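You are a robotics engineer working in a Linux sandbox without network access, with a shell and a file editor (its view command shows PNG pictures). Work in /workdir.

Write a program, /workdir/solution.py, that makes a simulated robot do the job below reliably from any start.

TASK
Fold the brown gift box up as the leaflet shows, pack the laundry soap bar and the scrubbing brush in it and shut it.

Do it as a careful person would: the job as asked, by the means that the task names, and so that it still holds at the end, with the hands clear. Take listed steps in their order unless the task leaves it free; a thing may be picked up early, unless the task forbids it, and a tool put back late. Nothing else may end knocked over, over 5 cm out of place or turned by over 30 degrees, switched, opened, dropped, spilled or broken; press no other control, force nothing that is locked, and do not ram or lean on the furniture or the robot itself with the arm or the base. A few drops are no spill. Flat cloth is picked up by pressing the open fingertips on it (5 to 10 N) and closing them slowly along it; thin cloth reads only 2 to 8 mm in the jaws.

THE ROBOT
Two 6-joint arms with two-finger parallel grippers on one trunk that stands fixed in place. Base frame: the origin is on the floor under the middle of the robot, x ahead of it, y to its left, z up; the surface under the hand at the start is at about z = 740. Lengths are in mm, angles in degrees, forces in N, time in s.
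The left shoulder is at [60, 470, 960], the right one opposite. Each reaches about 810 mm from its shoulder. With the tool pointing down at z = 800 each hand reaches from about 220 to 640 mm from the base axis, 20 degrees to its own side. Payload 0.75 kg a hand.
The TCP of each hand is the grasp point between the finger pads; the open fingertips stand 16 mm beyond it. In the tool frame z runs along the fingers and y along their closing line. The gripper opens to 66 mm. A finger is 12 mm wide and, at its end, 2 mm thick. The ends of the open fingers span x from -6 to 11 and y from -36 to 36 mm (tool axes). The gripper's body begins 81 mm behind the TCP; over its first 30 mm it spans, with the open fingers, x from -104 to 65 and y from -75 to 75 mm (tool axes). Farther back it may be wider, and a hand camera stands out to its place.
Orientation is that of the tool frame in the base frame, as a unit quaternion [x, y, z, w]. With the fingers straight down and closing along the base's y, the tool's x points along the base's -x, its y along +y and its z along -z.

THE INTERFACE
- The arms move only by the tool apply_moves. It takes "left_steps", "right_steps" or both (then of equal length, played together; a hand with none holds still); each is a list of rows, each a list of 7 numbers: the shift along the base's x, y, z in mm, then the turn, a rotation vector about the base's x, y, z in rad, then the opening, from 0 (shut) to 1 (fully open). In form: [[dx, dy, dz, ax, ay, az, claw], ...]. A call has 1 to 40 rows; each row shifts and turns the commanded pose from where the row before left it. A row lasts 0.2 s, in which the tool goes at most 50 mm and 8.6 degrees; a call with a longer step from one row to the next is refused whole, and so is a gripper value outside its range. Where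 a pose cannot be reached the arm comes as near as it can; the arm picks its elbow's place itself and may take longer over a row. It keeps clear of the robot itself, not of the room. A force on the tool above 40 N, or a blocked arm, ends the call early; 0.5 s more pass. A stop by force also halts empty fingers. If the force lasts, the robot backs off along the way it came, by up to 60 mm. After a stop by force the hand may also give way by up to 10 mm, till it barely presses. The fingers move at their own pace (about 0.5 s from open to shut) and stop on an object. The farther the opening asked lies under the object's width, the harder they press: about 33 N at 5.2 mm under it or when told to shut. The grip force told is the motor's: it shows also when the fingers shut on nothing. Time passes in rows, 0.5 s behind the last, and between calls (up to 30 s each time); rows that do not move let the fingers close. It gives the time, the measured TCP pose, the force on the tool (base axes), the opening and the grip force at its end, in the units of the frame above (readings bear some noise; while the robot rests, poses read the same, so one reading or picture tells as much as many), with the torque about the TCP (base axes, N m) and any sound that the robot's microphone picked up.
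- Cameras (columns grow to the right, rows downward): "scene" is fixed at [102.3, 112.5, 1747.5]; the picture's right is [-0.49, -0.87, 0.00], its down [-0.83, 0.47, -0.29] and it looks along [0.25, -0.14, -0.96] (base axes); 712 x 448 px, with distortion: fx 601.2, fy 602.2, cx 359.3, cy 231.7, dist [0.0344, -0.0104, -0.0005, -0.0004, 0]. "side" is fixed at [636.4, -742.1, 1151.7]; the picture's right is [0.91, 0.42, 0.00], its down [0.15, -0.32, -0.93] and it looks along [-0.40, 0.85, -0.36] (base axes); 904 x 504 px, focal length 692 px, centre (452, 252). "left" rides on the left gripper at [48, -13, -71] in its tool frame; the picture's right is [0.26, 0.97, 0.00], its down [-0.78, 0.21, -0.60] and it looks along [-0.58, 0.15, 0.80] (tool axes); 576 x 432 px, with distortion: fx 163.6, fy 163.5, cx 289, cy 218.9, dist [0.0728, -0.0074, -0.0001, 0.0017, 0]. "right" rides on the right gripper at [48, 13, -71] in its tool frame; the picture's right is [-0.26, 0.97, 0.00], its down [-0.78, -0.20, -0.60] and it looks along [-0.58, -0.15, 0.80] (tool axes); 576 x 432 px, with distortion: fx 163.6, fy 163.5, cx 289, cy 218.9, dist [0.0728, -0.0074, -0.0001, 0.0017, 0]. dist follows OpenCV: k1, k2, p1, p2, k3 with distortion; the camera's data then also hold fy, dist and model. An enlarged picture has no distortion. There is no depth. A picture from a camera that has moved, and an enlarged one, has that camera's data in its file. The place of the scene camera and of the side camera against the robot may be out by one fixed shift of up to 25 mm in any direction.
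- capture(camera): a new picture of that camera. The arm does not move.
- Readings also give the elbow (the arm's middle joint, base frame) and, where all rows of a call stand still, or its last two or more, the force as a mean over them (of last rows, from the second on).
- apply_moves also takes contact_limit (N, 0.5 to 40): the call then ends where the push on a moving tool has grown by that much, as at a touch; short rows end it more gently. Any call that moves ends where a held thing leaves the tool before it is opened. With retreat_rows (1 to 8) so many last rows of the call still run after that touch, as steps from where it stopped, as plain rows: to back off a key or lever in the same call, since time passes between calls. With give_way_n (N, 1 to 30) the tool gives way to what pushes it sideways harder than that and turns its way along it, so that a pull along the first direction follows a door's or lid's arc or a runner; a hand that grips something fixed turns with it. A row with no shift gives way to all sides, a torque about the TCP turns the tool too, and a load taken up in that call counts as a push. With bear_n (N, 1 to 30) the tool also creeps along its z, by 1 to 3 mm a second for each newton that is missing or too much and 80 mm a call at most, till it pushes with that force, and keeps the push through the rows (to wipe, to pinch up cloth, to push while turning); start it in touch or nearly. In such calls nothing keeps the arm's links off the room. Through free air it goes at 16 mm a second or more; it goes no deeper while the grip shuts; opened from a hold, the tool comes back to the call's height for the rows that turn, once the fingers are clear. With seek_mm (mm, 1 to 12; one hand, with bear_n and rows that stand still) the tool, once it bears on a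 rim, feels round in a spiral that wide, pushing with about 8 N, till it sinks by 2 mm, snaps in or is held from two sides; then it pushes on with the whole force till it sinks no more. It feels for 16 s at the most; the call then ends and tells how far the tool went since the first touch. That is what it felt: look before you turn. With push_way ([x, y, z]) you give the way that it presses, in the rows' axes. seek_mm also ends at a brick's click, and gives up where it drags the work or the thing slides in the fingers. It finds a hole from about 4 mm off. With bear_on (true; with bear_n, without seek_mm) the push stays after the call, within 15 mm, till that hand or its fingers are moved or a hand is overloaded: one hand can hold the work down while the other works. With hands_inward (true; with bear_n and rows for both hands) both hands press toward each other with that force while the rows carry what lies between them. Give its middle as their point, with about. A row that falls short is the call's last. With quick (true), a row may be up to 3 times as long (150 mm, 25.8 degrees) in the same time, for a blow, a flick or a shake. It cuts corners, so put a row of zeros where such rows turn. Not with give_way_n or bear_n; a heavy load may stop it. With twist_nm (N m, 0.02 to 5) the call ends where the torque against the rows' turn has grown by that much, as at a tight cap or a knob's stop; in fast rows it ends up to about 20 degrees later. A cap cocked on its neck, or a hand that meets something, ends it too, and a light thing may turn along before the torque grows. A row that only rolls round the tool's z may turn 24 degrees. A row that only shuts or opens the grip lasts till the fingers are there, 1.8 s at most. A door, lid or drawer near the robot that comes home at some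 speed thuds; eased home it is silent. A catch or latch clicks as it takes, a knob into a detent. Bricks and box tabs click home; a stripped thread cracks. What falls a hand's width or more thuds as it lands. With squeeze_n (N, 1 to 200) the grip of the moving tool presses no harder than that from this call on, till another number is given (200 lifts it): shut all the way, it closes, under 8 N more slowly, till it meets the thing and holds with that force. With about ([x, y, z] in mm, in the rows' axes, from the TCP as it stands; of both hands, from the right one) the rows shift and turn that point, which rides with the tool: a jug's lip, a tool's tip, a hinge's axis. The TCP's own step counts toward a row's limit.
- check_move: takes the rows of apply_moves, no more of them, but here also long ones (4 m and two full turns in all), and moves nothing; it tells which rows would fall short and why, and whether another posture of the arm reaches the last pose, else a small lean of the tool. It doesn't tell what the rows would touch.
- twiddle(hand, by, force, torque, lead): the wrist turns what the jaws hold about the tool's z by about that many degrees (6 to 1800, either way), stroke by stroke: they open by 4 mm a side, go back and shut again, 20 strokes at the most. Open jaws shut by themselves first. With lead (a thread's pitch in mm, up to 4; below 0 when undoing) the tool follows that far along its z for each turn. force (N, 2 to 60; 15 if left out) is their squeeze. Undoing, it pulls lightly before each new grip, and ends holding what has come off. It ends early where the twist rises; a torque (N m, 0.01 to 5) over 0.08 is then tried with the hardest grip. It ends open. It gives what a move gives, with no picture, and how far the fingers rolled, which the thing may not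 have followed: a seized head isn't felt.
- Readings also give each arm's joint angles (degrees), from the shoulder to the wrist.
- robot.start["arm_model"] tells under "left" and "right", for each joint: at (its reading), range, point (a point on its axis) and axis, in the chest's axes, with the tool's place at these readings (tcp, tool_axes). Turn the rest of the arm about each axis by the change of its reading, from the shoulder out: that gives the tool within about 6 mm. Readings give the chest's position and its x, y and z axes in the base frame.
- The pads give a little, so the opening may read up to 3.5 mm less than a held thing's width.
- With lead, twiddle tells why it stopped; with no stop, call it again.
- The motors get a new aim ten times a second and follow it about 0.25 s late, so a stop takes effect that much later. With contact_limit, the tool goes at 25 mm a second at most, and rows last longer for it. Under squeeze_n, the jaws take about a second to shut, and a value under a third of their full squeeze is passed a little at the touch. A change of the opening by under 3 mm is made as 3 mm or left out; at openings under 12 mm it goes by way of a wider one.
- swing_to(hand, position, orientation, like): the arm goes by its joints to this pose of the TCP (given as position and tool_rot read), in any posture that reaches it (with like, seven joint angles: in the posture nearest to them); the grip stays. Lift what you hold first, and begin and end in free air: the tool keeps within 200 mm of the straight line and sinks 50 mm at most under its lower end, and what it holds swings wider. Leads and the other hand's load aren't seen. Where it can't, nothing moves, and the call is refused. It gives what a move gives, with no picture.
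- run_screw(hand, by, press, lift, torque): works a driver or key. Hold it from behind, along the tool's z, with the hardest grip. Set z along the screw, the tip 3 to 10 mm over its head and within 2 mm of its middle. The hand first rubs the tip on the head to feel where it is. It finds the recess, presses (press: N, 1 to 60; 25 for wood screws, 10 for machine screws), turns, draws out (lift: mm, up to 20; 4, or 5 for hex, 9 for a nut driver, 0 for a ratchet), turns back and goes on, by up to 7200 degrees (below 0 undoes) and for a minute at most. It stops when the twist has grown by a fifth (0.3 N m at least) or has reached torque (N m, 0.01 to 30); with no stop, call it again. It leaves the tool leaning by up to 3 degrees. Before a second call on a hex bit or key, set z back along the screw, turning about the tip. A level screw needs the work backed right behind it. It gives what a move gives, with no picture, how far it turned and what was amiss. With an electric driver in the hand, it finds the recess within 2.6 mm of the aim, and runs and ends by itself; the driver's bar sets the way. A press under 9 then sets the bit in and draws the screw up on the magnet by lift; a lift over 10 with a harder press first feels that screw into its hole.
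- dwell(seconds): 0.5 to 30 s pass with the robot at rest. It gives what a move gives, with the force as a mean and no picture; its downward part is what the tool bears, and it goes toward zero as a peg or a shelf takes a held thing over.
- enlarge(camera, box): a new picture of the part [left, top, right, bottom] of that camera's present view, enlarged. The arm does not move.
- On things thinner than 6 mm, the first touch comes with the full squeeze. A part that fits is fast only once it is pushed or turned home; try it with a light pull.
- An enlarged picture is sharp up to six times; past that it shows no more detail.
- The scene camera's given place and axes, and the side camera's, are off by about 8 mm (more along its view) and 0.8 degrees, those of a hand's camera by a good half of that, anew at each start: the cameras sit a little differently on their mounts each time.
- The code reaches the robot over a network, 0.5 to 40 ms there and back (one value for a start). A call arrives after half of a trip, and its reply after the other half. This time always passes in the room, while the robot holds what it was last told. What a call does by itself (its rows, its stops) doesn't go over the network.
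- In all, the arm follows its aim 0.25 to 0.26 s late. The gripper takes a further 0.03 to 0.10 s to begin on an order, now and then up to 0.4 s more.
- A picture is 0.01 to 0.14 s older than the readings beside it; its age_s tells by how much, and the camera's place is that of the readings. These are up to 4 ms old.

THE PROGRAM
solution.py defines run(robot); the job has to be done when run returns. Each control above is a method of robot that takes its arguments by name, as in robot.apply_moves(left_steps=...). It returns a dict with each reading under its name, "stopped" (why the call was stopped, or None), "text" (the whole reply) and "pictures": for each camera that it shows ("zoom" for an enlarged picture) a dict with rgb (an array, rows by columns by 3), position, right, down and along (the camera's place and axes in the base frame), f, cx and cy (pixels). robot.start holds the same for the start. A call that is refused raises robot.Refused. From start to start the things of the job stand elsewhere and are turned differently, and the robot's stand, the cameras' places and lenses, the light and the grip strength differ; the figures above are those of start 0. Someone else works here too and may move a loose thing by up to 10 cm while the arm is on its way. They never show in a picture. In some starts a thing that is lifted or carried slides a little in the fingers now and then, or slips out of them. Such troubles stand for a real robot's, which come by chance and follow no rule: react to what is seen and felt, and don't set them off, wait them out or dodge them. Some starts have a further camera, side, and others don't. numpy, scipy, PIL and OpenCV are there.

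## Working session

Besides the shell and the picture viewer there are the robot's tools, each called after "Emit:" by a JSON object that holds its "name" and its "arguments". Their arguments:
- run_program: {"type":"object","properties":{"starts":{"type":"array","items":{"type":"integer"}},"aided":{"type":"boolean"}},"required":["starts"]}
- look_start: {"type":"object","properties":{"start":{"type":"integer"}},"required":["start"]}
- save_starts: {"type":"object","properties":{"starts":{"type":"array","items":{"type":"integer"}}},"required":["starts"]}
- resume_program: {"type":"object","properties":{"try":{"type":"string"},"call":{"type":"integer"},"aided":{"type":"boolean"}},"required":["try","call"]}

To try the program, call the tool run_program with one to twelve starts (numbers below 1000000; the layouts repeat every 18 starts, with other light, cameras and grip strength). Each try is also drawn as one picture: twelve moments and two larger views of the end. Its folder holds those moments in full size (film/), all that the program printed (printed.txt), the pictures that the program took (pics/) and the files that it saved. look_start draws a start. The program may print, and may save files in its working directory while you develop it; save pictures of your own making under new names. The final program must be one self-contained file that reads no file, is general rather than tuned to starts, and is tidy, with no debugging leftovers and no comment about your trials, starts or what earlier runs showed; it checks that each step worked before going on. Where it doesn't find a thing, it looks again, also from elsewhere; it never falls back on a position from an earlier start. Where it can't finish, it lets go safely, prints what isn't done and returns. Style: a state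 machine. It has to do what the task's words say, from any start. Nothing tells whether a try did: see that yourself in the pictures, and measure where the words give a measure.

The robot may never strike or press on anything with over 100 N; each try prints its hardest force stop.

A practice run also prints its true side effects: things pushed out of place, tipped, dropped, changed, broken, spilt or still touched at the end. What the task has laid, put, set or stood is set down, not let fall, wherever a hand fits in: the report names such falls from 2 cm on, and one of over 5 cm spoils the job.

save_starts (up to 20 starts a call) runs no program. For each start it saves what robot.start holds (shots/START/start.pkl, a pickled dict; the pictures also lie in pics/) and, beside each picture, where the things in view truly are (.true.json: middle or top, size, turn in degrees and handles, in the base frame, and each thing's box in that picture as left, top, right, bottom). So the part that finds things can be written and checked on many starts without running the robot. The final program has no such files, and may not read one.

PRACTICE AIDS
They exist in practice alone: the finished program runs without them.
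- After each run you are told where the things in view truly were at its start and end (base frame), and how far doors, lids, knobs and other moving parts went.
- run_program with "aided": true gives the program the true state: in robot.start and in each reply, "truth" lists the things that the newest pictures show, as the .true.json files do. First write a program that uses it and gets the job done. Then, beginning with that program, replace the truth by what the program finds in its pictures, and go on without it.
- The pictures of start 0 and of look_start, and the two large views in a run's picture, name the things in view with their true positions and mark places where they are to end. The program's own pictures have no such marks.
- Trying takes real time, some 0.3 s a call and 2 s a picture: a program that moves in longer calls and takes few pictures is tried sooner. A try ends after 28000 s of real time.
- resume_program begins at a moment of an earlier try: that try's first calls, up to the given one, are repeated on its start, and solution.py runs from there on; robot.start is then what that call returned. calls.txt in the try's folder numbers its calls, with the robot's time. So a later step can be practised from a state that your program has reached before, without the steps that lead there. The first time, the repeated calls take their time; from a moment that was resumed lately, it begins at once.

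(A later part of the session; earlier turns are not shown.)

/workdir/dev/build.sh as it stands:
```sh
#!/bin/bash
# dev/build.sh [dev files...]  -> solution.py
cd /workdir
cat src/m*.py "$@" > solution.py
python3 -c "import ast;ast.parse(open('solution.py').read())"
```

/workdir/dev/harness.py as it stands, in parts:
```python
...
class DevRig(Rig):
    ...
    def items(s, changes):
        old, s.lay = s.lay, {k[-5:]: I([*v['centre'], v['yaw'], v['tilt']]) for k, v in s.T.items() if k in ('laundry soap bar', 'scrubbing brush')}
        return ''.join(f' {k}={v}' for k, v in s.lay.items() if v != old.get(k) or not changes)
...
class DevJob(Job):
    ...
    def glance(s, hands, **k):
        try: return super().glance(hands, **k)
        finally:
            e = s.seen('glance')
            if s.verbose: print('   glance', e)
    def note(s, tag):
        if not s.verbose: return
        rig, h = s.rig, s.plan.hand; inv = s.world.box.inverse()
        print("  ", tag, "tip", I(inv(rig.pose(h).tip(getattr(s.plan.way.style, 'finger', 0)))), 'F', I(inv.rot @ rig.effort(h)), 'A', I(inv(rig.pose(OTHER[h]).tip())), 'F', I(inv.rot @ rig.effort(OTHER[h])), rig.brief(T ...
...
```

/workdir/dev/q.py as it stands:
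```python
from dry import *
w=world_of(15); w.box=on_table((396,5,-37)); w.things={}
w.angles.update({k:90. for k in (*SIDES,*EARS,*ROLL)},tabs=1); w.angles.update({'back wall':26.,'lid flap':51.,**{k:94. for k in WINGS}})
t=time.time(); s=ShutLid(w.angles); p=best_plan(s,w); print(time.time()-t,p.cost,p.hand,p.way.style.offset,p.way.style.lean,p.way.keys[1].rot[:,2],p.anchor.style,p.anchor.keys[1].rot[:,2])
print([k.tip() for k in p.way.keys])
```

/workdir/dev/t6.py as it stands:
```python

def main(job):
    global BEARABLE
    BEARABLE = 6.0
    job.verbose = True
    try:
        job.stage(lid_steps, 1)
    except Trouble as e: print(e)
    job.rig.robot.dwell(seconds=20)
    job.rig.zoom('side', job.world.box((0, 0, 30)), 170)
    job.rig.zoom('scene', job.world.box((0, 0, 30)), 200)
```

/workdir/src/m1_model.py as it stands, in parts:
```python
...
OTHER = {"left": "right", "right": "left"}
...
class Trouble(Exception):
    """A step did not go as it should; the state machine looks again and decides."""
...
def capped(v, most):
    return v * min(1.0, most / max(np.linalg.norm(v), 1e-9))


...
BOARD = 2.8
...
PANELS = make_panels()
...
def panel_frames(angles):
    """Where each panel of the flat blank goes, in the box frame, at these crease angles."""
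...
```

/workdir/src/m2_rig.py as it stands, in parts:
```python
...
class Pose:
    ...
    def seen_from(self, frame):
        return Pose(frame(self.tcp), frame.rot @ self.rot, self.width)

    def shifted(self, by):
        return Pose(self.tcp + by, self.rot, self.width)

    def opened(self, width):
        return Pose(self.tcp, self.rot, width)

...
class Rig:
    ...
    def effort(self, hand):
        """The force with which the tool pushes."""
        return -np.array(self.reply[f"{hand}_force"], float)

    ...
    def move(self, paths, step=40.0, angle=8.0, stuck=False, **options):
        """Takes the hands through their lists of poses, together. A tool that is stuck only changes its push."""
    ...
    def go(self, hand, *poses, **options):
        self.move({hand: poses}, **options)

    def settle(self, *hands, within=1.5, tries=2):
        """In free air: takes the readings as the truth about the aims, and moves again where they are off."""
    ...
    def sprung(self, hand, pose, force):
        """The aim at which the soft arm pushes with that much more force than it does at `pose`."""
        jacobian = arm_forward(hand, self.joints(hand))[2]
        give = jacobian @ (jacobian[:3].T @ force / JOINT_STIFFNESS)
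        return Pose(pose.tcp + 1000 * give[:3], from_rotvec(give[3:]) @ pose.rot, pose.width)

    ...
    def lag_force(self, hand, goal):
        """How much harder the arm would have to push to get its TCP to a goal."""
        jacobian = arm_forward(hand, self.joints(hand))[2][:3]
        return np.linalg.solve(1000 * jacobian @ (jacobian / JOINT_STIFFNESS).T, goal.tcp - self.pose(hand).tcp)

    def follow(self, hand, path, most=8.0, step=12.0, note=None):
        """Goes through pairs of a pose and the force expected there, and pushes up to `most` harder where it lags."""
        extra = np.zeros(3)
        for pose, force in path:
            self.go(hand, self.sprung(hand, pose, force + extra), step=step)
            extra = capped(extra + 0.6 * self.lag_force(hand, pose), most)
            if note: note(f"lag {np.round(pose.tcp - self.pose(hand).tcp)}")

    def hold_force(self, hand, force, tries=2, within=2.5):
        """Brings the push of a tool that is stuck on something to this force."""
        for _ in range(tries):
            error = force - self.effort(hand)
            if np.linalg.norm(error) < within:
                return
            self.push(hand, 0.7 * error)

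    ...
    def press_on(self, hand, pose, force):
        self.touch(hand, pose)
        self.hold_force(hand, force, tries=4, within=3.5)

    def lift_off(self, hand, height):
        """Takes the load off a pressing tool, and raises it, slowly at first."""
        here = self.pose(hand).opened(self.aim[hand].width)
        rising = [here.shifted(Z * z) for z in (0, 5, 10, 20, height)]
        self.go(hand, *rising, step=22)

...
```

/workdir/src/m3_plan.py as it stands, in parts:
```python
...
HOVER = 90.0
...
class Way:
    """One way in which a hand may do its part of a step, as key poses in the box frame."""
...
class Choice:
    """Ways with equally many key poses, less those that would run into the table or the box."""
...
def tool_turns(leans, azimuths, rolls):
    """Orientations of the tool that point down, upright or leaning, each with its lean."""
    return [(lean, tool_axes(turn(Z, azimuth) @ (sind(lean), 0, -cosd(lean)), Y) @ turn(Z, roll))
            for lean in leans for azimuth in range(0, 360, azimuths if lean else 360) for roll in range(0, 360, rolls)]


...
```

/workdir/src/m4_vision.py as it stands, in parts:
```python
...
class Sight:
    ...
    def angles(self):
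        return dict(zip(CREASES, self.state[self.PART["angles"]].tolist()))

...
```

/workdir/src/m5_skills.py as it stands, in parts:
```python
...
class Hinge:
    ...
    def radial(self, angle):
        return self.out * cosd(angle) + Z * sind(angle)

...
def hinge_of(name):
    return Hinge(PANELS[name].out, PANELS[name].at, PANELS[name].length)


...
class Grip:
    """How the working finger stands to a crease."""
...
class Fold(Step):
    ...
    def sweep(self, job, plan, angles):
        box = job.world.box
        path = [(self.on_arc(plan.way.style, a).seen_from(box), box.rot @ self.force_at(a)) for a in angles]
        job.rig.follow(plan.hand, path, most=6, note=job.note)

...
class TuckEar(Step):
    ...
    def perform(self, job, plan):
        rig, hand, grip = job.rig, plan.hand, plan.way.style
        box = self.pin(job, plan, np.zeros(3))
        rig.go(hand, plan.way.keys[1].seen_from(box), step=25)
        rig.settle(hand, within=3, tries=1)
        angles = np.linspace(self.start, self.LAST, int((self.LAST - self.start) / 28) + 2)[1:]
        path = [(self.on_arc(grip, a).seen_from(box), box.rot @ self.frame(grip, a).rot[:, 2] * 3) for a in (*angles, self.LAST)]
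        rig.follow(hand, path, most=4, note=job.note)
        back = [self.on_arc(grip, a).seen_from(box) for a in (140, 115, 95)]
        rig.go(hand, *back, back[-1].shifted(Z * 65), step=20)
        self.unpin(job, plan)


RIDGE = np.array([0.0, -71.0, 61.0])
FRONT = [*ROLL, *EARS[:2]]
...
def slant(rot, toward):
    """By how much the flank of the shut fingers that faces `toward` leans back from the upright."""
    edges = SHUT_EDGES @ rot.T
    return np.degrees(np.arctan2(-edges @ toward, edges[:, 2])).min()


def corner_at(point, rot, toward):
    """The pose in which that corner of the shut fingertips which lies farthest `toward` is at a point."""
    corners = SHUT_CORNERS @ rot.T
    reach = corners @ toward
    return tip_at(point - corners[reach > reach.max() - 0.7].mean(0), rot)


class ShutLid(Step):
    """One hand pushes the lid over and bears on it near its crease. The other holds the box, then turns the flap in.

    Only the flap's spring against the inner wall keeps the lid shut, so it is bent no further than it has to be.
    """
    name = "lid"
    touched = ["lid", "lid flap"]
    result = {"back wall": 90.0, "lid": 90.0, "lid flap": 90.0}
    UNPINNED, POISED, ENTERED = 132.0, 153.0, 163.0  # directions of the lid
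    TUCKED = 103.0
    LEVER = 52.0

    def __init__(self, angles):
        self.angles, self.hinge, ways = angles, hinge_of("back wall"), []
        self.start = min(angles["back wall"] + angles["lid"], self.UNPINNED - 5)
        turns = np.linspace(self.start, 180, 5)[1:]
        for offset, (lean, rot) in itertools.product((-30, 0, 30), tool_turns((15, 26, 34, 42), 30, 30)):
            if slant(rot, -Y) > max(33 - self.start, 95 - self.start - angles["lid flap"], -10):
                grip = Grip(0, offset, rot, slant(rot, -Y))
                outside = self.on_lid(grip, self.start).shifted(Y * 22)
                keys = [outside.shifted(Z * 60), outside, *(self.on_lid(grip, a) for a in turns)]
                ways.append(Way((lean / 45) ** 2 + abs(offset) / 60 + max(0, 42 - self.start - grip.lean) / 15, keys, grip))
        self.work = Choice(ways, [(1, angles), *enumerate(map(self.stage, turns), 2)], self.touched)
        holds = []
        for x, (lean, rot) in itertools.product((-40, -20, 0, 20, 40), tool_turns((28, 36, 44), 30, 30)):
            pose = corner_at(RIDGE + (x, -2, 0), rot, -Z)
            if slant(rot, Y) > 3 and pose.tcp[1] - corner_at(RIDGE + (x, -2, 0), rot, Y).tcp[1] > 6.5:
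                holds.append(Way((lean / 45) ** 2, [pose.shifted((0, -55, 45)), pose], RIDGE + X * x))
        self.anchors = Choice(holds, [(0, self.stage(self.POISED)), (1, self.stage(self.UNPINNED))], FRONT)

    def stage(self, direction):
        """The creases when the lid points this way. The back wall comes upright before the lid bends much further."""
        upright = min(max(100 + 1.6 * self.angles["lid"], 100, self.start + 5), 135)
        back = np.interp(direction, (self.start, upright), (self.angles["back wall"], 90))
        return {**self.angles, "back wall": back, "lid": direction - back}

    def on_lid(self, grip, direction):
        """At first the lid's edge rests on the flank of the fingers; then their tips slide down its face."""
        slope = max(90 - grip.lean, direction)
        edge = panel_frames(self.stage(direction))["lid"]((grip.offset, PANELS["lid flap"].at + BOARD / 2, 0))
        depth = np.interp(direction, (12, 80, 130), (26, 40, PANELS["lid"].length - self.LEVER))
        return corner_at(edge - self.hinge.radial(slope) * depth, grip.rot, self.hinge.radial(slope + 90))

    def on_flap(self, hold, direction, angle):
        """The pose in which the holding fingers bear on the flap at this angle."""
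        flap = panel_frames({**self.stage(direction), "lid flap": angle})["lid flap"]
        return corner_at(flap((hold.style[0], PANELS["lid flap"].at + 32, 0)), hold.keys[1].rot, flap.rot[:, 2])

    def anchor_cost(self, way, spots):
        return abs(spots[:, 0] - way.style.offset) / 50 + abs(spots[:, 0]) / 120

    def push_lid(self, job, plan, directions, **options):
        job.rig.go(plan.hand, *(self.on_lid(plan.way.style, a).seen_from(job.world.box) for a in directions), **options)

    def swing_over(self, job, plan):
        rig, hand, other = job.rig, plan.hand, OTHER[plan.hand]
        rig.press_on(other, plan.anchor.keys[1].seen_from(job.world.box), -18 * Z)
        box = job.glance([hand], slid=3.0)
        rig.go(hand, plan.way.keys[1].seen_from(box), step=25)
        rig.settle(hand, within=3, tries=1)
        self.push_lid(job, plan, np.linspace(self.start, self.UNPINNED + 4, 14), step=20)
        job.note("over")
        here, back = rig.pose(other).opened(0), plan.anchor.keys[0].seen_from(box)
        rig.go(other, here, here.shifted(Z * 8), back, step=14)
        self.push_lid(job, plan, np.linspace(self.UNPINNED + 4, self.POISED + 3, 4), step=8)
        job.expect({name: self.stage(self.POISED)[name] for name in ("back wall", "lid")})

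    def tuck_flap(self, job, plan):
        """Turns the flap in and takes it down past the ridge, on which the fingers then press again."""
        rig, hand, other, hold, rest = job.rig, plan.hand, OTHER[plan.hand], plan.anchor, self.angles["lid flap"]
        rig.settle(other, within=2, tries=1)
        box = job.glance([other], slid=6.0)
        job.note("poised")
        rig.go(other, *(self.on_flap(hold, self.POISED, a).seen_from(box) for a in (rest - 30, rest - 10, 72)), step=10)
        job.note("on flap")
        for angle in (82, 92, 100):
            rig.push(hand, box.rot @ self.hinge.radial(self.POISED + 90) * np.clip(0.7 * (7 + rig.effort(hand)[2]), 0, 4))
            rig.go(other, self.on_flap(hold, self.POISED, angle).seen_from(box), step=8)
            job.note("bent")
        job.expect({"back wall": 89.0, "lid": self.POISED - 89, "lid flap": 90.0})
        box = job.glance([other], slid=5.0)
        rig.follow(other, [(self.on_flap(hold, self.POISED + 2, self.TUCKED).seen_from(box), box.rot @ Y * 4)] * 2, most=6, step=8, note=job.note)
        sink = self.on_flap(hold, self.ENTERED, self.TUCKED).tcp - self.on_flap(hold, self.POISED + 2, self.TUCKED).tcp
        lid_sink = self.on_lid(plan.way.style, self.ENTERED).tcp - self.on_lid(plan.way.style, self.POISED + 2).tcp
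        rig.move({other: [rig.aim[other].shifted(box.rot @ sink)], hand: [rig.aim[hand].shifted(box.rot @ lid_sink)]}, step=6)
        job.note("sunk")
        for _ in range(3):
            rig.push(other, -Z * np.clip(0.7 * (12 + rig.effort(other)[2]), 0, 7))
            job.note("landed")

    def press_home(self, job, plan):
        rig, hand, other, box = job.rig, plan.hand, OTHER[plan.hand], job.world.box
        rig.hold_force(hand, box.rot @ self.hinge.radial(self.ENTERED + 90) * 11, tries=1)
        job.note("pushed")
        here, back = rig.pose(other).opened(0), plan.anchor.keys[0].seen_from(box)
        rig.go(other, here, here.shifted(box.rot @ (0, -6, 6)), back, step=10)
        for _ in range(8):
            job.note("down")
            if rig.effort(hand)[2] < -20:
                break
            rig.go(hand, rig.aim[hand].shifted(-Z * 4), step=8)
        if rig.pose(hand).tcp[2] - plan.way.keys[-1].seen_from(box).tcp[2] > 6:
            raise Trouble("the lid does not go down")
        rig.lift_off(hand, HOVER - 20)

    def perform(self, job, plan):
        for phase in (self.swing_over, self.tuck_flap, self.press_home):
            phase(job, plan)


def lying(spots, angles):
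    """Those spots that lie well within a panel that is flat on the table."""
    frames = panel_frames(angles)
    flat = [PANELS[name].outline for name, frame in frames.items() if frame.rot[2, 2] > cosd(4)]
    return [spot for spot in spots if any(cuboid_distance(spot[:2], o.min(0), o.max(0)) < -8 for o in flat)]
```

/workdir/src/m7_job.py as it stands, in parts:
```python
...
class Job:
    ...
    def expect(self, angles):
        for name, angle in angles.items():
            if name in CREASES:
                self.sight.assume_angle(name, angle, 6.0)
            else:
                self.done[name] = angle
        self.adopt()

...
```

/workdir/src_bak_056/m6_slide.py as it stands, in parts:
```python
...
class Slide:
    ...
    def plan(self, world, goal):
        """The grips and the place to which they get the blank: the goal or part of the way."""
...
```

```bash
cd /workdir; cat src/m4_vision.py
```

```text
# ---------------------------------------------------------------- seeing the box

class View:
    """One picture. Cardboard stands out by its `tone`, the log of red over blue, whatever the light."""

    def __init__(self, source, picture, reading=None):
        self.source, self.reading = source, reading
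        axes = np.stack([picture[key] for key in ("right", "down", "along")], 1)
        self.camera = self.given = Frame(Rotation.from_matrix(axes).as_matrix(), np.array(picture["position"], float))
        self.focal = np.array([picture["f"], picture.get("fy", picture["f"])])
        self.centre = np.array([picture["cx"], picture["cy"]])
        self.lens = np.array(picture.get("dist", np.zeros(5)), float)
        log = np.log(cv2.GaussianBlur(np.float32(picture["rgb"]), (0, 0), 0.7) + 8)
        lit = log.max(-1) > np.percentile(log[..., 0], 85) - 1.5
        self.maps = np.dstack([log[..., 0] - log[..., 2], log.mean(-1), cv2.erode(np.float32(lit), np.ones((3, 3)))])

    def gain(self, square):
        return 1 + square * (self.lens[0] + square * (self.lens[1] + square * self.lens[4]))

    def project(self, points):
        """The pixels of points in the base frame; far outside the picture for what the lens cannot show."""
        local = (points - self.camera.origin) @ self.camera.rot
        x, y = (local[..., i] / np.maximum(local[..., 2], 1e-3) for i in (0, 1))
        square = np.minimum(x * x + y * y, 5.0)
        gain, (p1, p2) = self.gain(square), self.lens[2:4]
        bent = np.stack([x * gain + 2 * p1 * x * y + p2 * (square + 2 * x * x),
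                         y * gain + 2 * p2 * x * y + p1 * (square + 2 * y * y)], -1)
        return np.where(square[..., None] < 5, self.centre + self.focal * bent, -9999.0)

    def sample(self, pixels):
        """Tone, lightness and whether they can be trusted, at an array of pixels."""
        flat = np.float32(pixels).reshape(-1, 2)
        padded = np.pad(flat, ((0, -len(flat) % 512 or 512), (0, 0))).reshape(-1, 512, 2)
        found = cv2.remap(self.maps, padded, None, cv2.INTER_LINEAR, borderMode=cv2.BORDER_CONSTANT)
        return found.reshape(-1, 3)[:len(flat)].reshape(*pixels.shape[:-1], 3)

    def mask(self, balls, radii, blocks):
        """Leaves out of the picture these spheres and these cuboids, each given as a frame and two corners."""
        height, width = self.maps.shape[:2]
        bent = (np.dstack(np.meshgrid(np.arange(1.5, width, 4), np.arange(1.5, height, 4))) - self.centre) / self.focal
        straight = bent
        for _ in range(6):
            straight = bent / self.gain(np.minimum((straight * straight).sum(-1, keepdims=True), 5))
        rays = unit(np.dstack([straight, np.ones(straight.shape[:2])])) @ self.camera.rot.T
        balls = balls - self.camera.origin
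        reach = np.linalg.norm(balls, axis=1)
        apart = reach > radii + 8
        hidden = (rays @ balls[apart].T > np.sqrt(reach[apart] ** 2 - radii[apart] ** 2)).any(-1)
        for frame, low, high in blocks:
            eye, way = frame.inverse()(self.camera.origin), rays @ frame.rot + 1e-9
            near, far = np.sort([(low - eye) / way, (high - eye) / way], 0)
            hidden |= np.maximum(near.max(-1), 0) < far.min(-1)
        self.maps[..., 2] *= cv2.resize(np.float32(~hidden), (width, height))


class Outline:
    """The panels as convex slabs, and their outlines cut into short straight pieces, on the flat blank."""
    PIECE = 17.0

    def __init__(self):
        self.names = list(PANELS)
        self.planes = np.tile([0.0, 0.0, 1.0, BOARD], (len(PANELS), 10, 1))
        self.planes[:, -1] = 0, 0, -1, 0
        pieces = []
        for number, panel in enumerate(PANELS.values()):
            corners = np.pad(panel.outline, ((0, 0), (0, 1)))
            for edge, (a, b) in enumerate(zip(corners, np.roll(corners, 1, 0))):
                out = unit(np.cross(b - a, Z))
                out *= np.sign(out @ (a - corners.mean(0)))
                self.planes[number, edge] = *out, out @ a
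                count = int(np.ceil(np.linalg.norm(b - a) / self.PIECE))
                pieces += [(number, a + (b - a) * (i + 0.5) / count, (b - a) / count, out) for i in range(count)]
        self.panel, self.middle, self.span, self.out = map(np.array, zip(*pieces))
        tabs = (self.middle[:, 1] < -195) & (abs(abs(self.middle[:, 0]) - 52) < 16)
        self.middle[tabs] -= Y * 2.4
        self.carries = np.array([[crease in lineage(name) for crease in CREASES] for name in PANELS])

    def posed(self, box, angles):
        """The rotations and origins of all panels in the base frame."""
        frames = panel_frames(angles)
        return (box.rot @ np.array([frames[name].rot for name in self.names]),
                box(np.array([frames[name].origin for name in self.names])))

    def first_hit(self, rots, origins, eye, points):
        """How far beyond each point the ray from the eye first meets a panel, and which one."""
        normals = self.planes[..., :3] @ np.swapaxes(rots, 1, 2)
        gaps = self.planes[..., 3] - (normals * (eye - origins)[:, None]).sum(-1)
        rates = (unit(points - eye) @ normals.reshape(-1, 3).T).reshape(-1, *gaps.shape) + 1e-12
        enter = np.where(rates < 0, gaps / rates, 0).max(-1)
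        leave = np.where(rates > 0, gaps / rates, np.inf).min(-1)
        hits = np.where(enter < leave, enter, np.inf)
        return hits.min(-1) - np.linalg.norm(points - eye, axis=-1), hits.argmin(-1)

    def contours(self, view, rots, origins, among=None):
        """The pieces of outline that the camera sees against the table or against cardboard well behind them."""
        chosen = np.arange(len(self.panel)) if among is None else np.flatnonzero(among[self.panel])
        panel, eye = self.panel[chosen], view.camera.origin
        middle, span, out = ((rots[panel] @ part[chosen, :, None])[..., 0] for part in (self.middle, self.span, self.out))
        up, middle = rots[panel, :, 2], middle + origins[panel]
        sight = eye - middle - up * BOARD / 2
        above, before = (sight * up).sum(-1, keepdims=True), (sight * out).sum(-1, keepdims=True)
        on_top = (above > 0) != (before > 0)
        middle = middle + up * BOARD * on_top
        across = unit(out * abs(above) + up * abs(before) * (2 * on_top - 1))
        stride = view.project(middle + across) - view.project(middle)
        seen = np.flatnonzero(view.sample(view.project(middle + across))[:, 1] > 0)
        behind, backing = self.first_hit(rots, origins, eye, middle[seen] + across[seen] * 2.5)
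        inside, _ = self.first_hit(rots, origins, eye, middle[seen] - across[seen] * 0.7)
        flush = (abs(((middle[seen] - origins[backing]) * rots[backing, :, 2]).sum(-1)) < 7) & (behind < np.inf)
        kept = (behind > 7) & (inside > -9) & ~flush
        seen = seen[kept]
        return Contours(panel[seen], middle[seen], span[seen], across[seen], stride[seen], np.isinf(behind[kept]))


@dataclass
class Contours:
    """Pieces of the box's contours in one view. `across` points away from the cardboard; `stride` is a mm of it in pixels."""
    panel: np.ndarray
    middle: np.ndarray
    span: np.ndarray
    across: np.ndarray
    stride: np.ndarray
    bare: np.ndarray

    @property
    def scale(self):
        return np.linalg.norm(self.stride, axis=-1)

    def evidence(self, view, reach):
        """How much it looks like such a contour, from 0 to 1, at each pixel up to `reach` from where it should be."""
        points = view.project(self.middle[:, None] + self.span[:, None] * np.linspace(-0.4, 0.4, 5)[:, None])
        steps = np.arange(-reach - 2, reach + 3)[:, None] * unit(self.stride)[:, None, None]
        found = view.sample(points[:, :, None] + steps)
        profile, trusted = found.mean(1), found[..., 2].mean(1) > 0.7
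        drop = (profile[:, :-4] + profile[:, 1:-3] - profile[:, 3:-1] - profile[:, 4:]) / 2
        strength = np.where(self.bare[:, None], np.maximum(drop[..., 0], 0) / 0.15, abs(drop[..., 1]) / 0.2)
        return strength ** 2 / (1 + strength ** 2), trusted[:, :-4] & trusted[:, 4:], strength

    def offsets(self, view, spread):
        """How far out each piece is seen, in mm, and how sure that is. `spread` is the doubt beforehand, in pixels."""
        reach = int(min(40, 2.5 * spread.max(initial=0) + 2))
        likeness, trusted, strength = self.evidence(view, reach)
        peaks = (strength[:, 1:-1] >= strength[:, :-2]) & (strength[:, 1:-1] > strength[:, 2:]) & trusted[:, 1:-1]
        steps = np.arange(1 - reach, reach)
        scores = np.where(peaks, likeness[:, 1:-1] ** 2 * np.exp(-0.5 * (steps / spread[:, None]) ** 2), 0)
        best, rows = scores.argmax(1), np.arange(len(scores))
        low, top, high = (strength[rows, best + i] for i in range(3))
        shift = steps[best] + 0.5 * (high - low) / np.maximum(2 * top - low - high, 1e-6)
        return shift / self.scale, scores.max(1) / (scores.sum(1) + 0.06)

    def support(self, view, slack):
        """For each piece, from -1 to 1, whether the picture shows it within `slack` mm; 0 where it cannot tell."""
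        likeness, trusted, _ = self.evidence(view, 4)
        near = np.exp(-0.5 * (np.arange(-4, 5) / (1.0 + slack * self.scale[:, None])) ** 4)
        length = np.linalg.norm(view.project(self.middle + self.span) - view.project(self.middle), axis=-1)
        weight = trusted[:, 4] * np.minimum(length / 12, 1) * np.where(self.bare, 1, 0.7)
        return weight * np.clip(3 * ((likeness * trusted * near).max(1) - 0.42), -1, 1), weight


OUTLINE = Outline()


class Ground:
    """A view laid onto the table top: how much warmer and how much lighter than the table each cell looks."""
    CELL = 4.0
    CORNER = np.array([40.0, -660.0])
    SHAPE = (220, 330)

    def __init__(self, view):
        self.eye = view.camera.origin
        self.cells = self.CORNER + self.CELL * np.moveaxis(np.indices(self.SHAPE), 0, -1)
        tone, light, trust = np.moveaxis(view.sample(view.project(np.dstack([self.cells, np.full(self.SHAPE, TABLE_Z)]))), -1, 0)
        self.known = (trust > 0.9) & (np.linalg.norm(self.cells - self.eye[:2], axis=-1) < 4 * (self.eye[2] - TABLE_Z))
        middle = self.known & (abs(self.cells - (450, 0)) < (230, 450)).all(-1)
        self.known &= middle.sum() > 500
        grey = np.percentile(tone[middle], 18) if self.known.any() else 0.0
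        self.warmth = tone - grey
        self.lightness = light - (np.median(light[middle & (abs(self.warmth) < 0.08)]) if self.known.any() else 0.0)

    def rising(self, values, low, high):
        """-1 up to `low`, 1 from `high` on, 0 where the cell was not seen."""
        return np.float32(np.interp(values, (low, high), (-1, 1)) * self.known)

    def cover(self, solids, shape, corner):
        """Which cells of a map with that corner are hidden by convex solids, given by their corners."""
        covered = np.zeros(shape, np.uint8)
        for corners in solids:
            scale = (self.eye[2] - TABLE_Z) / np.maximum(self.eye[2] - corners[:, 2:], 100)
            shadow = (self.eye[:2] + (corners[:, :2] - self.eye[:2]) * scale - corner) / self.CELL
            cv2.fillConvexPoly(covered, cv2.convexHull(np.int32(shadow[:, ::-1] * 8)), 1, cv2.LINE_8, 3)
        return covered

    def leave_out(self, solids, margin=8):
        grown = np.ones((2 * int(margin / self.CELL) + 1,) * 2)
        self.known &= cv2.dilate(self.cover(solids, self.SHAPE, self.CORNER), grown) == 0

    def match(self, likeness, place, solids, rim):
        """How well solids that stand at `place` would fit at each cell instead."""
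        extent = abs(np.vstack(solids) - (*place[:2], TABLE_Z)).max(0)
        half = int(min(130, (extent[:2].max() + extent[2] + 2.5 * rim) / self.CELL))
        shape = self.cover(solids, (2 * half + 1, 2 * half + 1), place[:2] - half * self.CELL)
        template = shape - cv2.GaussianBlur(np.float32(shape), (0, 0), rim / self.CELL)
        return cv2.matchTemplate(np.pad(likeness, half), template, cv2.TM_CCORR) / (abs(template).sum() + 1e-6)


def best_place(grounds, likenesses, solids, near, reach, yaws, rim):
    """The place on the table, within reach of `near`, where solids fit best, and how well they fit there."""
    allowed = np.linalg.norm(grounds[0].cells - near[:2], axis=-1) < reach
    best = (-np.inf, None)
    for yaw in yaws:
        frame = on_table([*near[:2], yaw])
        fit = sum(ground.match(likeness, near, [frame(corners) for corners in solids], rim)
                  for ground, likeness in zip(grounds, likenesses))
        cell = np.unravel_index(np.where(allowed, fit, -np.inf).argmax(), fit.shape)
        if fit[cell] > best[0]:
            best = (fit[cell], np.array([*grounds[0].cells[cell], yaw]))
    return best


def slabs(angles):
    """The corners of each panel, in the box frame."""
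    return [frame(np.pad(PANELS[name].outline, ((0, 0), (0, 1)), constant_values=BOARD))
            for name, frame in panel_frames(angles).items()]


def block(name):
    """The corners of a loose thing, from the middle of its foot."""
    return np.array(list(itertools.product((-0.5, 0.5), (-0.5, 0.5), (0, 1)))) * SIZES[name]


def find_edge(grounds, near):
    """The table's edge next to the robot: a line with floor on this side of it and table on the other."""
    cells = grounds[0].cells
    floor = sum(np.interp(ground.warmth, (0.07, 0.17), (-1, 1)) * ground.known for ground in grounds)
    floor = np.clip(floor + 0.15 * (cells[..., 0] < 200), -1, 1) * (np.linalg.norm(cells - near[:2], axis=-1) < 480)
    best = (-np.inf, None)
    for yaw in range(-64, 65, 2):
        depth = np.clip(cells @ (cosd(yaw), sind(yaw)) / Ground.CELL + 20, 0, None).astype(int)
        both, table = (np.cumsum(np.bincount(depth.ravel(), part.ravel())) for part in (floor, np.minimum(floor, 0)))
        lines = np.arange(40, 20 + near[:2] @ (cosd(yaw), sind(yaw)) / Ground.CELL, dtype=int)
        gains = 2 * both[lines] - both[lines - 15] - both[lines + 6] + table[lines]
        if len(lines) and gains.max() > best[0]:
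            best = (gains.max(), on_table([*(turn(Z, yaw)[:2, 0] * Ground.CELL * (lines[gains.argmax()] - 19)), yaw]))
    return best[1]


def find_leaflet(grounds, edge, near):
    """The foot of the leaflet, a light board that leans back, and how well it fits."""
    likenesses = [ground.rising(cv2.morphologyEx(ground.lightness, cv2.MORPH_CLOSE, np.ones((7, 7))), 0.12, 0.32)
                  for ground in grounds]
    place = np.array([*(near[:2] + edge.rot[:2, 0] * 300), edge.flat()[2]])
    for reach, turns in ((260, range(-30, 31, 6)), (50, range(-6, 7, 2))):
        fit, place = best_place(grounds, likenesses, [LEAFLET], place, reach, place[2] + np.array(turns), 25)
    return fit, on_table(place)


def find_thing(name, grounds, near, reach):
    """Where the blue and white soap bar or the wooden brush lies, and how well it fits."""
    if name == "brush":
        likenesses = [ground.rising(np.maximum(ground.warmth, -ground.lightness - 0.4), 0.25, 0.5) for ground in grounds]
    else:
        likenesses = [ground.rising(np.maximum(-ground.warmth, ground.lightness - abs(ground.warmth)), 0.15, 0.4)
                      for ground in grounds]
    place = np.array([*near[:2], 0.0])
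    for reach, turns in ((reach, range(0, 180, 12)), (30, range(-12, 13, 3))):
        fit, place = best_place(grounds, likenesses, [block(name)], place, reach, place[2] + np.array(turns), 9)
    return fit, on_table(place)


def twist(before, after):
    """The small motion from one frame to another, as the shift of the base's origin and the turn."""
    spin = to_rotvec(after.rot @ before.rot.T)
    return np.append(after.origin - before.origin - np.cross(spin, before.origin), spin)


FINGER_OUTLINE = np.array([(15.6, 17.5, -20), (8.75, 0.3, 16.4), (-1.25, 0, 15.6), (-17.7, 4.5, -30)])


class Sight:
    """A Kalman filter over the box's place, its creases, and how the arms and the cameras truly stand."""
    PART = {"box": slice(0, 3), "angles": slice(3, 17), "left": slice(17, 35), "right": slice(35, 53), "scene": slice(53, 59)}
    DRIFT = np.concatenate([[0.3, 0.3, 0.1], np.full(14, 0.5), Calibration.DRIFT, Calibration.DRIFT, [0.3] * 3, [0.01] * 3])

    def __init__(self):
        self.state = np.zeros(len(self.DRIFT))
        self.cov = np.diag(np.concatenate([self.DRIFT[:17], Calibration.SPREAD, Calibration.SPREAD, [14] * 3, [0.6] * 3]) ** 2)

    @property
    def box(self):
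        return on_table(self.state[:3])

    @property
    def angles(self):
        return dict(zip(CREASES, self.state[self.PART["angles"]].tolist()))

    def calibration(self, hand):
        return Calibration(hand, self.state[self.PART[hand]])

    def assume(self, index, values, spreads):
        """Forgets what was known of a part of the state, and takes these values for it."""
        index = np.atleast_1d(np.arange(len(self.state))[index])
        self.state[index], self.cov[index], self.cov[:, index] = values, 0, 0
        self.cov[index, index] = np.square(spreads)

    def loosen(self, slid):
        self.cov[:3, :3] += np.diag([slid, slid, slid / 2.5]) ** 2

    def loosen_arm(self, hand, doubt):
        """What has been learnt of an arm holds less well in a new posture."""
        index = self.PART[hand].start + np.arange(3, 9)
        self.cov[index, index] += (doubt * np.array([0.1, 0.1, 0.1, 1, 1, 1])) ** 2

    def assume_angle(self, name, angle, spread):
        self.assume(3 + CREASES.index(name), angle, spread)

    def camera(self, view, change=0.0):
        values = self.state[self.PART[view.source]] + change
        if view.source not in HANDS:
            return nudged(view.given, values)
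        calibration = Calibration(view.source, values)
        return calibration.camera(calibration.true_pose(view.reading))

    def camera_twists(self, view):
        steps = np.eye(len(self.state[self.PART[view.source]])) * 0.05
        return np.array([twist(self.camera(view), self.camera(view, step)) for step in steps]).T / 0.05

    def box_twists(self, rots, origins):
        """How a unit of each of the box's coordinates, and a degree of each crease, move what they carry."""
        points, axes = (np.array(part)[..., None] for part in zip(*map(crease_axis, CREASES)))
        points = np.vstack([self.box.origin, (rots[1:] @ points)[..., 0] + origins[1:]])
        axes = np.radians(np.vstack([Z, (rots[1:] @ axes)[..., 0]]))
        return np.vstack([np.eye(6)[:2], np.hstack([np.cross(points, axes), axes])]).T

    def refine(self, views, among=None, rounds=7):
        """Takes in what the views show of the contours of the panels, looking ever closer round where they should be."""
        start, prior = self.state.copy(), self.cov + np.diag(self.DRIFT ** 2)
        firmness, cov = np.linalg.inv(prior), 0.0
        twists = [self.camera_twists(view) for view in views]
        for width in 0.55 ** np.arange(rounds):
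            posed_panels, found = OUTLINE.posed(self.box, self.angles), []
            box_twists = self.box_twists(*posed_panels)
            for view, camera_twists in zip(views, twists):
                view.camera = self.camera(view)
                contours = OUTLINE.contours(view, *posed_panels, among)
                wrenches = np.hstack([contours.across, np.cross(contours.middle, contours.across)])
                rows = np.zeros((len(wrenches), len(start)))
                rows[:, :17] = wrenches @ box_twists
                rows[:, 3:17] *= OUTLINE.carries[contours.panel]
                rows[:, self.PART[view.source]] = -wrenches @ camera_twists
                doubt = np.sqrt((rows @ (prior * width ** 2 + cov) * rows).sum(1))
                offsets, sure = contours.offsets(view, doubt * contours.scale + 1.2)
                noise = (0.6 / contours.scale) ** 2 + np.where(contours.bare, 0.6, 1.5) ** 2 + (doubt / 4) ** 2
                found.append((rows, offsets, sure, noise))
            rows, offsets, sure, noise = map(np.concatenate, zip(*found))
            weights = sure / noise
            for _ in range(5):
                cov = np.linalg.inv(firmness + rows.T @ (rows * weights[:, None]))
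                change = cov @ (rows.T @ (weights * offsets) - firmness @ (self.state - start))
                weights = sure / (noise + (offsets - rows @ change) ** 2)
            self.state = self.state + change
        self.cov = cov
        for view in views:
            view.camera = self.camera(view)

    def support(self, views, angles, among=None, slack=1.0):
        """For each panel, how much speaks for its contours on balance, and how much of them is in view."""
        posed_panels, sums = OUTLINE.posed(self.box, angles), np.zeros((2, len(PANELS)))
        for view in views:
            contours = OUTLINE.contours(view, *posed_panels, among)
            sums += [np.bincount(contours.panel, part, len(PANELS)) for part in contours.support(view, slack)]
        return sums

    def see_fingers(self, view):
        """Finds how a hand's camera sits on its mount from the dark outlines of the open fingers."""
        corners = np.array([(FINGER_OUTLINE + Y * view.reading.width / 2) * (1, finger, 1) for finger in (1, -1)])
        points = corners[:, :-1, None] + np.diff(corners, axis=1)[:, :, None] * np.linspace(0.2, 0.8, 6)[:, None]
        values, firmness = np.zeros(6), np.diag(Calibration.SPREAD[Calibration.MOUNT] ** -2)

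        def pixels(mount):
            view.camera = Calibration(view.source, np.append(np.zeros(12), mount)).mount
            return view.project(points)

        for reach in (22, 9, 7, 5, 5):
            at = pixels(values)
            out = unit(at[:, :, -1] - at[:, :, 0])[:, :, None, ::-1] * (1, -1)
            out = out * np.sign(((at - at[:, ::2].mean((1, 2))[:, None, None]) * out).sum(-1).mean(-1))[..., None, None]
            steps = np.arange(-reach, reach, 0.5)
            light = view.sample(at[..., None, :] + steps[:, None] * out[..., None, :])[..., 1]
            rise = light[..., 4:] - light[..., :-4]
            near = abs(steps - steps[rise.argmax(-1) + 2][..., None] - 0.5) < 3
            slope = np.maximum(np.gradient(np.exp(light), axis=-1), 0) * near + 1e-9
            offsets, sure = (slope @ steps / slope.sum(-1)).ravel(), rise.max(-1) > 0.5
            sure[:, 1] &= reach < 8
            rows = np.array([((pixels(values + step) - at) * out).sum(-1).ravel() for step in np.eye(6) * 0.1]).T / 0.1
            change = np.zeros(6)
            for misfit in (20, reach / 3, reach / 6, reach / 6):
                weights = 2 * sure.ravel() / (1 + ((offsets - rows @ change) / misfit) ** 2)
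                cov = np.linalg.inv(firmness + rows.T @ (rows * weights[:, None]))
                change = cov @ (rows.T @ (weights * offsets) - firmness @ values)
            values = values + change
        mount = slice(self.PART[view.source].stop - 6, self.PART[view.source].stop)
        self.assume(mount, values, 0)
        self.cov[mount, mount] = 1.5 * cov
        view.camera = self.camera(view)

    def search_box(self, views, near, reach, turn_by):
        """Looks for the box all over a part of the table."""
        grounds = [Ground(view) for view in views]
        likenesses = [ground.rising(ground.warmth, 0.2, 0.45) for ground in grounds]
        yaws = near[2] + np.arange(-turn_by, turn_by + 1, 5)
        self.assume(self.PART["box"], best_place(grounds, likenesses, slabs(self.angles), near, reach, yaws, 14)[1], (8, 8, 2.5))

    def agreement(self, views, among=None):
        """From -1 to 1, how well the views show the box as it is taken to be."""
        support, weight = self.support(views, self.angles, among).sum(1)
        return support / (weight + 4)

    def try_refine(self, views, among=None):
        """Refines, but goes back to what was known before if the views do not agree with the outcome."""
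        before = self.state.copy(), self.cov.copy()
        self.refine(views, among)
        if self.agreement(views, among) > 0.35:
            return True
        self.state, self.cov = before
        for view in views:
            view.camera = self.camera(view)
        return False

    def scan(self, views, among, names, choices, margin):
        """Takes that one of these settings of some creases which the views show best, by a margin over the present one."""
        angles = self.angles
        choices = np.vstack([[angles[name] for name in names], choices])
        scores = np.array([self.support(views, {**angles, **dict(zip(names, choice))}, among, 1.5)[0].sum() for choice in choices])
        best = np.argmax(scores - margin * np.minimum(abs(choices - choices[0]).sum(1) / 15, 1))
        if best:
            for name, angle in zip(names, choices[best]):
                self.assume_angle(name, angle, 3.0)

    def track(self, views, doubtful):
        """Finds the box in new views, and the angles of the creases named and of any others that do not fit."""
        def carried(creases):
            return OUTLINE.carries[:, np.isin(CREASES, list(creases))].any(1)

        place = self.state[:3].copy()
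        self.loosen(5.0)
        for reach, turn_by in ((40, 15), (170, 45), (500, 180), (None, None)):
            if self.try_refine(views, ~carried(doubtful)):
                break
            if reach is None:
                self.assume(self.PART["box"], place, (5, 5, 2.5))
                raise Trouble("the box is not to be seen")
            self.search_box(views, place, reach, turn_by)
        for name in CREASES:
            among = carried([name]) & ~carried(other for other in doubtful if name in lineage(other)[1:])
            support, weight = self.support(views, self.angles, among, 1.5).sum(1)
            if name == "wall top" or not (name in doubtful or support < 0.2 * weight - 1):
                continue
            names, choices = [name], np.arange(-48 if name in EARS else 0, 121, 3)[:, None]
            if name == "inner wall":
                names, choices = ROLL[1:], [(part * bend, bend - part * bend) for bend in range(0, 181, 5) for part in (0.1, 0.3, 0.5)]
            self.scan(views, among, names, choices, 1.5 if name in doubtful else 5.0)
        if not self.try_refine(views):
            raise Trouble("the box does not look as it should")
```

```bash
cd /workdir; python3 - <<'E'
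import re
s=open('src/m2_rig.py').read()
a=s.index('    def follow(self'); b=s.index('    def hold_force')
s=s[:a]+'''    def follow(self, paths, most=8.0, step=12.0, note=None):
        """Takes hands through pairs of a pose and the force expected there, and pushes up to `most` harder where they lag."""
        extra = {hand: np.zeros(3) for hand in paths}
        for stop in zip(*paths.values()):
            goals = dict(zip(paths, stop))
            self.move({hand: [self.sprung(hand, pose, force + extra[hand])] for hand, (pose, force) in goals.items()}, step=step)
            for hand, (pose, _) in goals.items():
                extra[hand] = capped(extra[hand] + 0.6 * self.lag_force(hand, pose), most)
            if note: note(f"lag {[np.round(pose.tcp - self.pose(hand).tcp) for hand, (pose, _) in goals.items()]}".replace("array", ""))

'''+s[b:]
open('src/m2_rig.py','w').write(s)
s=open('src/m5_skills.py').read()
s=s.replace('job.rig.follow(plan.hand, path,','job.rig.follow({plan.hand: path},').replace('rig.follow(hand, path,','rig.follow({hand: path},')
a=s.index('class ShutLid(Step):'); b=s.index('def lying(')
s=s[:a]+'''class ShutLid(Step):
    """One hand pushes the lid over and bears on it. The other holds the box at first, and then turns the flap in.

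    Only the flap's spring against the inner wall keeps the lid shut, so it is bent no further than it has to be.
    """
    name = "lid"
    touched = ["lid", "lid flap"]
    result = {"back wall": 90.0, "lid": 90.0, "lid flap": 90.0}
    UNPINNED, POISED, ENTERED = 130.0, 149.0, 167.0  # directions of the lid
    # The lid's direction, the flap's angle, how far from its crease the finger bears on it, and the pushes on lid and flap.
    TUCK = [(149, 62, 38, 4, 1), (150, 75, 37, 5, 3), (151.5, 87, 35, 6, 4.5), (153, 97, 33, 7, 5.5), (154, 104, 31, 8, 6.5),
            (155, 105, 30, 8, 6.5), (161, 104, 26, 9, 7), (167, 99, 22, 9, 6)]

    def __init__(self, angles):
        self.angles, self.hinge, ways = angles, hinge_of("back wall"), []
        self.start = min(angles["back wall"] + angles["lid"], self.UNPINNED - 5)
        turns = np.linspace(self.start, 180, 5)[1:]
        for offset, (lean, rot) in itertools.product((-36, -18, 0, 18, 36), tool_turns((15, 26, 34, 42), 30, 30)):
            if slant(rot, -Y) > max(33 - self.start, 95 - self.start - angles["lid flap"], -10):
                grip = Grip(0, offset, rot, slant(rot, -Y))
                outside = self.on_lid(grip, self.start).shifted(Y * 22)
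                keys = [outside.shifted(Z * 60), outside, *(self.on_lid(grip, a) for a in turns)]
                ways.append(Way((lean / 55) ** 2 + abs(offset) / 120 + max(0, 42 - self.start - grip.lean) / 15, keys, grip))
        self.work = Choice(ways, [(1, angles), *enumerate(map(self.stage, turns), 2)], self.touched)
        holds = []
        for x, (lean, rot) in itertools.product((-36, -18, 0, 18, 36), tool_turns((28, 36, 44), 30, 30)):
            pose = corner_at(RIDGE + (x, -2, 0), rot, -Z)
            if slant(rot, Y) > 3:
                holds.append(Way((lean / 55) ** 2, [pose.shifted((0, -55, 45)), pose], RIDGE + X * x))
        self.anchors = Choice(holds, [(0, self.stage(self.POISED)), (1, self.stage(self.UNPINNED))], FRONT)

    def stage(self, direction):
        """The creases when the lid points this way. The back wall comes upright before the lid bends much further."""
        upright = min(max(100 + 1.6 * self.angles["lid"], 100, self.start + 5), 135)
        back = np.interp(direction, (self.start, upright), (self.angles["back wall"], 90))
        return {**self.angles, "back wall": back, "lid": direction - back}

    def on_lid(self, grip, direction):
        """At first the lid's edge rests on the flank of the fingers; then their tips slide down its face.

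        Near the crease they bear on it hard enough to keep the box from sliding.
        """
        slope = max(90 - grip.lean, direction)
        edge = panel_frames(self.stage(direction))["lid"]((grip.offset, PANELS["lid flap"].at + BOARD / 2, 0))
        depth = np.interp(direction, (12, 80, self.UNPINNED + 4, self.POISED), (26, 36, 36, 72))
        return corner_at(edge - self.hinge.radial(slope) * depth, grip.rot, self.hinge.radial(slope + 90))

    def on_flap(self, hold, direction, angle, radius):
        """The pose in which the holding fingers bear on the flap at this angle."""
        flap = panel_frames({**self.stage(direction), "lid flap": angle})["lid flap"]
        return corner_at(flap((hold.style[0], PANELS["lid flap"].at + radius, 0)), hold.keys[1].rot, flap.rot[:, 2])

    def anchor_cost(self, way, spots):
        return ((spots[:, 0] - way.style.offset) / 24) ** 2

    def pressing(self, job, plan, direction, force):
        """A pose on the lid and the push there, which leans a little toward the lid's edge."""
        box = job.world.box
        return self.on_lid(plan.way.style, direction).seen_from(box), box.rot @ self.hinge.radial(direction + 80) * force

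    def swing_over(self, job, plan):
        rig, hand, other, grip = job.rig, plan.hand, OTHER[plan.hand], plan.way.style
        rig.press_on(other, plan.anchor.keys[1].seen_from(job.world.box), -18 * Z)
        box = job.glance([hand], slid=3.0)
        rig.go(hand, plan.way.keys[1].seen_from(box), step=25)
        rig.settle(hand, within=3, tries=1)
        rig.go(hand, *(self.on_lid(grip, a).seen_from(box) for a in np.linspace(self.start, self.UNPINNED, 14)), step=20)
        rig.follow({hand: [self.pressing(job, plan, self.UNPINNED + 2, 2)]}, note=job.note)
        here, back = rig.pose(other).opened(0), plan.anchor.keys[0].seen_from(box)
        rig.go(other, here, here.shifted(Z * 8), back, step=14)
        rig.follow({hand: [self.pressing(job, plan, a, 3) for a in (140, self.POISED, self.POISED)]}, most=3, note=job.note)
        job.expect({name: self.stage(self.POISED)[name] for name in ("back wall", "lid")})

    def tuck_flap(self, job, plan):
        """Turns the flap in and takes it down past the ridge. The finger slides up it, so that the lid stays loaded."""
        rig, hand, other, hold = job.rig, plan.hand, OTHER[plan.hand], plan.anchor
        rig.settle(other, within=2, tries=1)
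        box = job.glance([other], slid=6.0)
        rig.go(other, self.on_flap(hold, self.POISED, job.world.angles["lid flap"] - 28, 40).seen_from(box), step=14)
        rig.settle(other, within=2, tries=1)
        job.note("poised")
        on_lid = [self.pressing(job, plan, direction, force) for direction, _, _, force, _ in self.TUCK]
        on_flap = [(self.on_flap(hold, direction, angle, radius).seen_from(box), box.rot @ self.hinge.radial(direction + angle + 105) * force)
                   for direction, angle, radius, _, force in self.TUCK]
        rig.follow({hand: on_lid, other: on_flap}, most=3, step=8, note=job.note)
        here = rig.pose(other).opened(0)
        rig.go(other, here.shifted(box.rot @ (0, -14, 4)), hold.keys[0].seen_from(box), step=12)
        job.note("let go")

    def press_home(self, job, plan):
        rig, hand, box = job.rig, plan.hand, job.world.box
        rig.follow({hand: [self.pressing(job, plan, a, 7) for a in (173, 179)]}, most=3, step=8, note=job.note)
        for _ in range(5):
            if rig.effort(hand)[2] < -16:
                break
            rig.go(hand, rig.aim[hand].shifted(-Z * 3), step=8)
            job.note("down")
        if rig.pose(hand).tcp[2] - plan.way.keys[-1].seen_from(box).tcp[2] > 6:
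            raise Trouble("the lid does not go down")
        rig.lift_off(hand, HOVER - 20)

    def perform(self, job, plan):
        for phase in (self.swing_over, self.tuck_flap, self.press_home):
            phase(job, plan)


'''+s[b:]
open('src/m5_skills.py','w').write(s)
E
grep -n "follow(" src/*.py | cut -c1-120; dev/build.sh; cd dev; timeout 100 python3 q.py; cd ..; dev/build.sh dev/harness.py dev/saved.py dev/t6.py
```

```text
src/m2_rig.py:190:    def follow(self, paths, most=8.0, step=12.0, note=None):
src/m5_skills.py:226:        job.rig.follow({plan.hand: path}, most=6, note=job.note)
src/m5_skills.py:336:        rig.follow({hand: path}, most=4, note=job.note)
src/m5_skills.py:435:        rig.follow({hand: path}, most=6, note=job.note)
src/m5_skills.py:595:        rig.follow({hand: [self.pressing(job, plan, self.UNPINNED + 2, 2)]}, note=job.note)
src/m5_skills.py:598:        rig.follow({hand: [self.pressing(job, plan, a, 3) for a in (140, self.POISED, self.POISED)]
src/m5_skills.py:612:        rig.follow({hand: on_lid, other: on_flap}, most=3, step=8, note=job.note)
src/m5_skills.py:619:        rig.follow({hand: [self.pressing(job, plan, a, 7) for a in (173, 179)]}, most=3, step=8, no
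0.19289016723632812 3.345728013260979 left -36 23.221966777554456 [-0.  -0.7 -0.7] [-36. -71.  61.] [ 0.3  0.5 -0.8]
[array([-36. , 273.8, 118.8]), array([-36. , 273.8,  58.8]), array([-36. , 160.3, 145.4]), array([-36. ,  57.9, 160.6]), array([-36. ,   2.2, 120.1]), array([-36. ,  -0.4,  64.1])]
```

Emit:
{"name": "resume_program", "arguments": {"try": "060_start15", "call": 692, "aided": true}}

```text
start 15: the program ran to its end; ended at 979 s after 38 calls; force stops 0; side effects: none; picture: runs/064_start15/film.png
truly, at the start (base frame, mm): brown gift box middle [398.0, 58.0, 741.0], turned 38.0 degrees; laundry soap bar middle [357.0, -330.0, 754.0], turned 12.0 degrees; brown gift box inside top [397.0, 60.0, 743.0], turned 38.0 degrees; scrubbing brush middle [336.0, -225.0, 755.0], turned 8.0 degrees; brown gift box back wall middle [333.0, 141.0, 741.0], turned to -0.0 degrees (shut 90.0, open 0.0); brown gift box left back ear middle [240.0, 65.0, 741.0], turned to 0.0 degrees (shut 90.0, open 0.0); brown gift box left side middle [303.0, -16.0, 741.0], turned to 0.0 degrees (shut 90.0, open 0.0); brown gift box lid middle [271.0, 220.0, 741.0], turned to -0.0 degrees (shut 90.0, open 0.0); brown gift box right back ear middle [429.0, 213.0, 741.0], turned to 0.0 degrees (shut 90.0, open 0.0); brown gift box right side middle [493.0, 133.0, 741.0], turned to -0.0 degrees (shut 90.0, open 0.0); brown gift box left lid wing middle [184.0, 156.0, 741.0], turned to 0.0 degrees (shut 90.0, open 0.0); brown gift box left front ear middle [367.0, -96.0, 741.0], turned to -0.0 degrees (shut 90.0, open 0.0); brown gift box front wall middle [463.0, -24.0, 741.0], turned to -0.0 degrees (shut 90.0, open 0.0); brown gift box right lid wing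 middle [355.0, 290.0, 741.0], turned to 0.0 degrees (shut 90.0, open 0.0); brown gift box wall top middle [483.0, -50.0, 741.0], turned to -0.0 degrees (shut 90.0, open 0.0); brown gift box right front ear middle [556.0, 52.0, 741.0], turned to -0.0 degrees (shut 90.0, open 0.0)
truly, at the end (base frame, mm): brown gift box middle [407.0, 11.0, 741.0], turned -39.0 degrees; laundry soap bar middle [437.0, -8.0, 757.0], turned 49.0 degrees; brown gift box inside top [408.0, 12.0, 743.0], turned -39.0 degrees; scrubbing brush middle [389.0, 40.0, 758.0], turned -128.0 degrees; brown gift box left lid wing middle [389.0, 125.0, 854.0], turned to 92.8 degrees (shut 90.0, open 0.0); brown gift box lid flap middle [453.0, 67.0, 945.0], turned to 23.5 degrees (shut 90.0, open 0.0); brown gift box wall top middle [361.0, -47.0, 799.0], turned to 88.9 degrees (shut 90.0, open 0.0); brown gift box left side middle [336.0, 68.0, 770.0], turned to 89.8 degrees (shut 90.0, open 0.0); brown gift box front wall middle [359.0, -49.0, 770.0], turned to 89.5 degrees (shut 90.0, open 0.0); brown gift box left back ear middle [405.0, 107.0, 770.0], turned to 89.6 degrees (shut 90.0, open 0.0); brown gift box inner wall middle [364.0, -44.0, 771.0], turned to 90.4 degrees (shut 90.0, open 0.0); brown gift box lid middle [470.0, 88.0, 855.0], turned to 51.4 degrees (shut 90.0, open 0.0); brown gift box right front ear middle [410.0, -86.0, 770.0], turned to 89.6 degrees (shut 90.0, open 0.0); brown gift box left front ear middle [313.0, -8.0, 770.0], turned to 89.6 degrees (shut 90.0, open 0.0); brown gift box back wall middle [467.0, 85.0, 763.0], turned to 49.7 degrees (shut 90.0, open 0.0); brown gift box right side middle [479.0, -47.0, 770.0], turned to 89.2 degrees (shut 90.0, open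 0.0)
truly, parts that move: brown gift box back wall turns from 90 (shut) to 0 (open) degrees: -0 at the start, -0 to 90.5 on the way, 49.7 at the end; brown gift box left back ear turns from 90 (shut) to 0 (open) degrees: 0 at the start, 0 to 91.3 on the way, 89.6 at the end; brown gift box left side turns from 90 (shut) to 0 (open) degrees: 0 at the start, 0 to 89.8 on the way, 89.8 at the end; brown gift box lid turns from 90 (shut) to 0 (open) degrees: -0 at the start, -0.6 to 89.1 on the way, 51.4 at the end; brown gift box right back ear turns from 90 (shut) to 0 (open) degrees: 0 at the start, 0 to 97.3 on the way, 88.7 at the end; brown gift box right side turns from 90 (shut) to 0 (open) degrees: -0 at the start, -0 to 89.2 on the way, 89.2 at the end; brown gift box left lid wing turns from 90 (shut) to 0 (open) degrees: 0 at the start, 0 to 92.8 on the way, 92.8 at the end; brown gift box left front ear turns from 90 (shut) to 0 (open) degrees: -0 at the start, -0 to 89.6 on the way, 89.6 at the end
```

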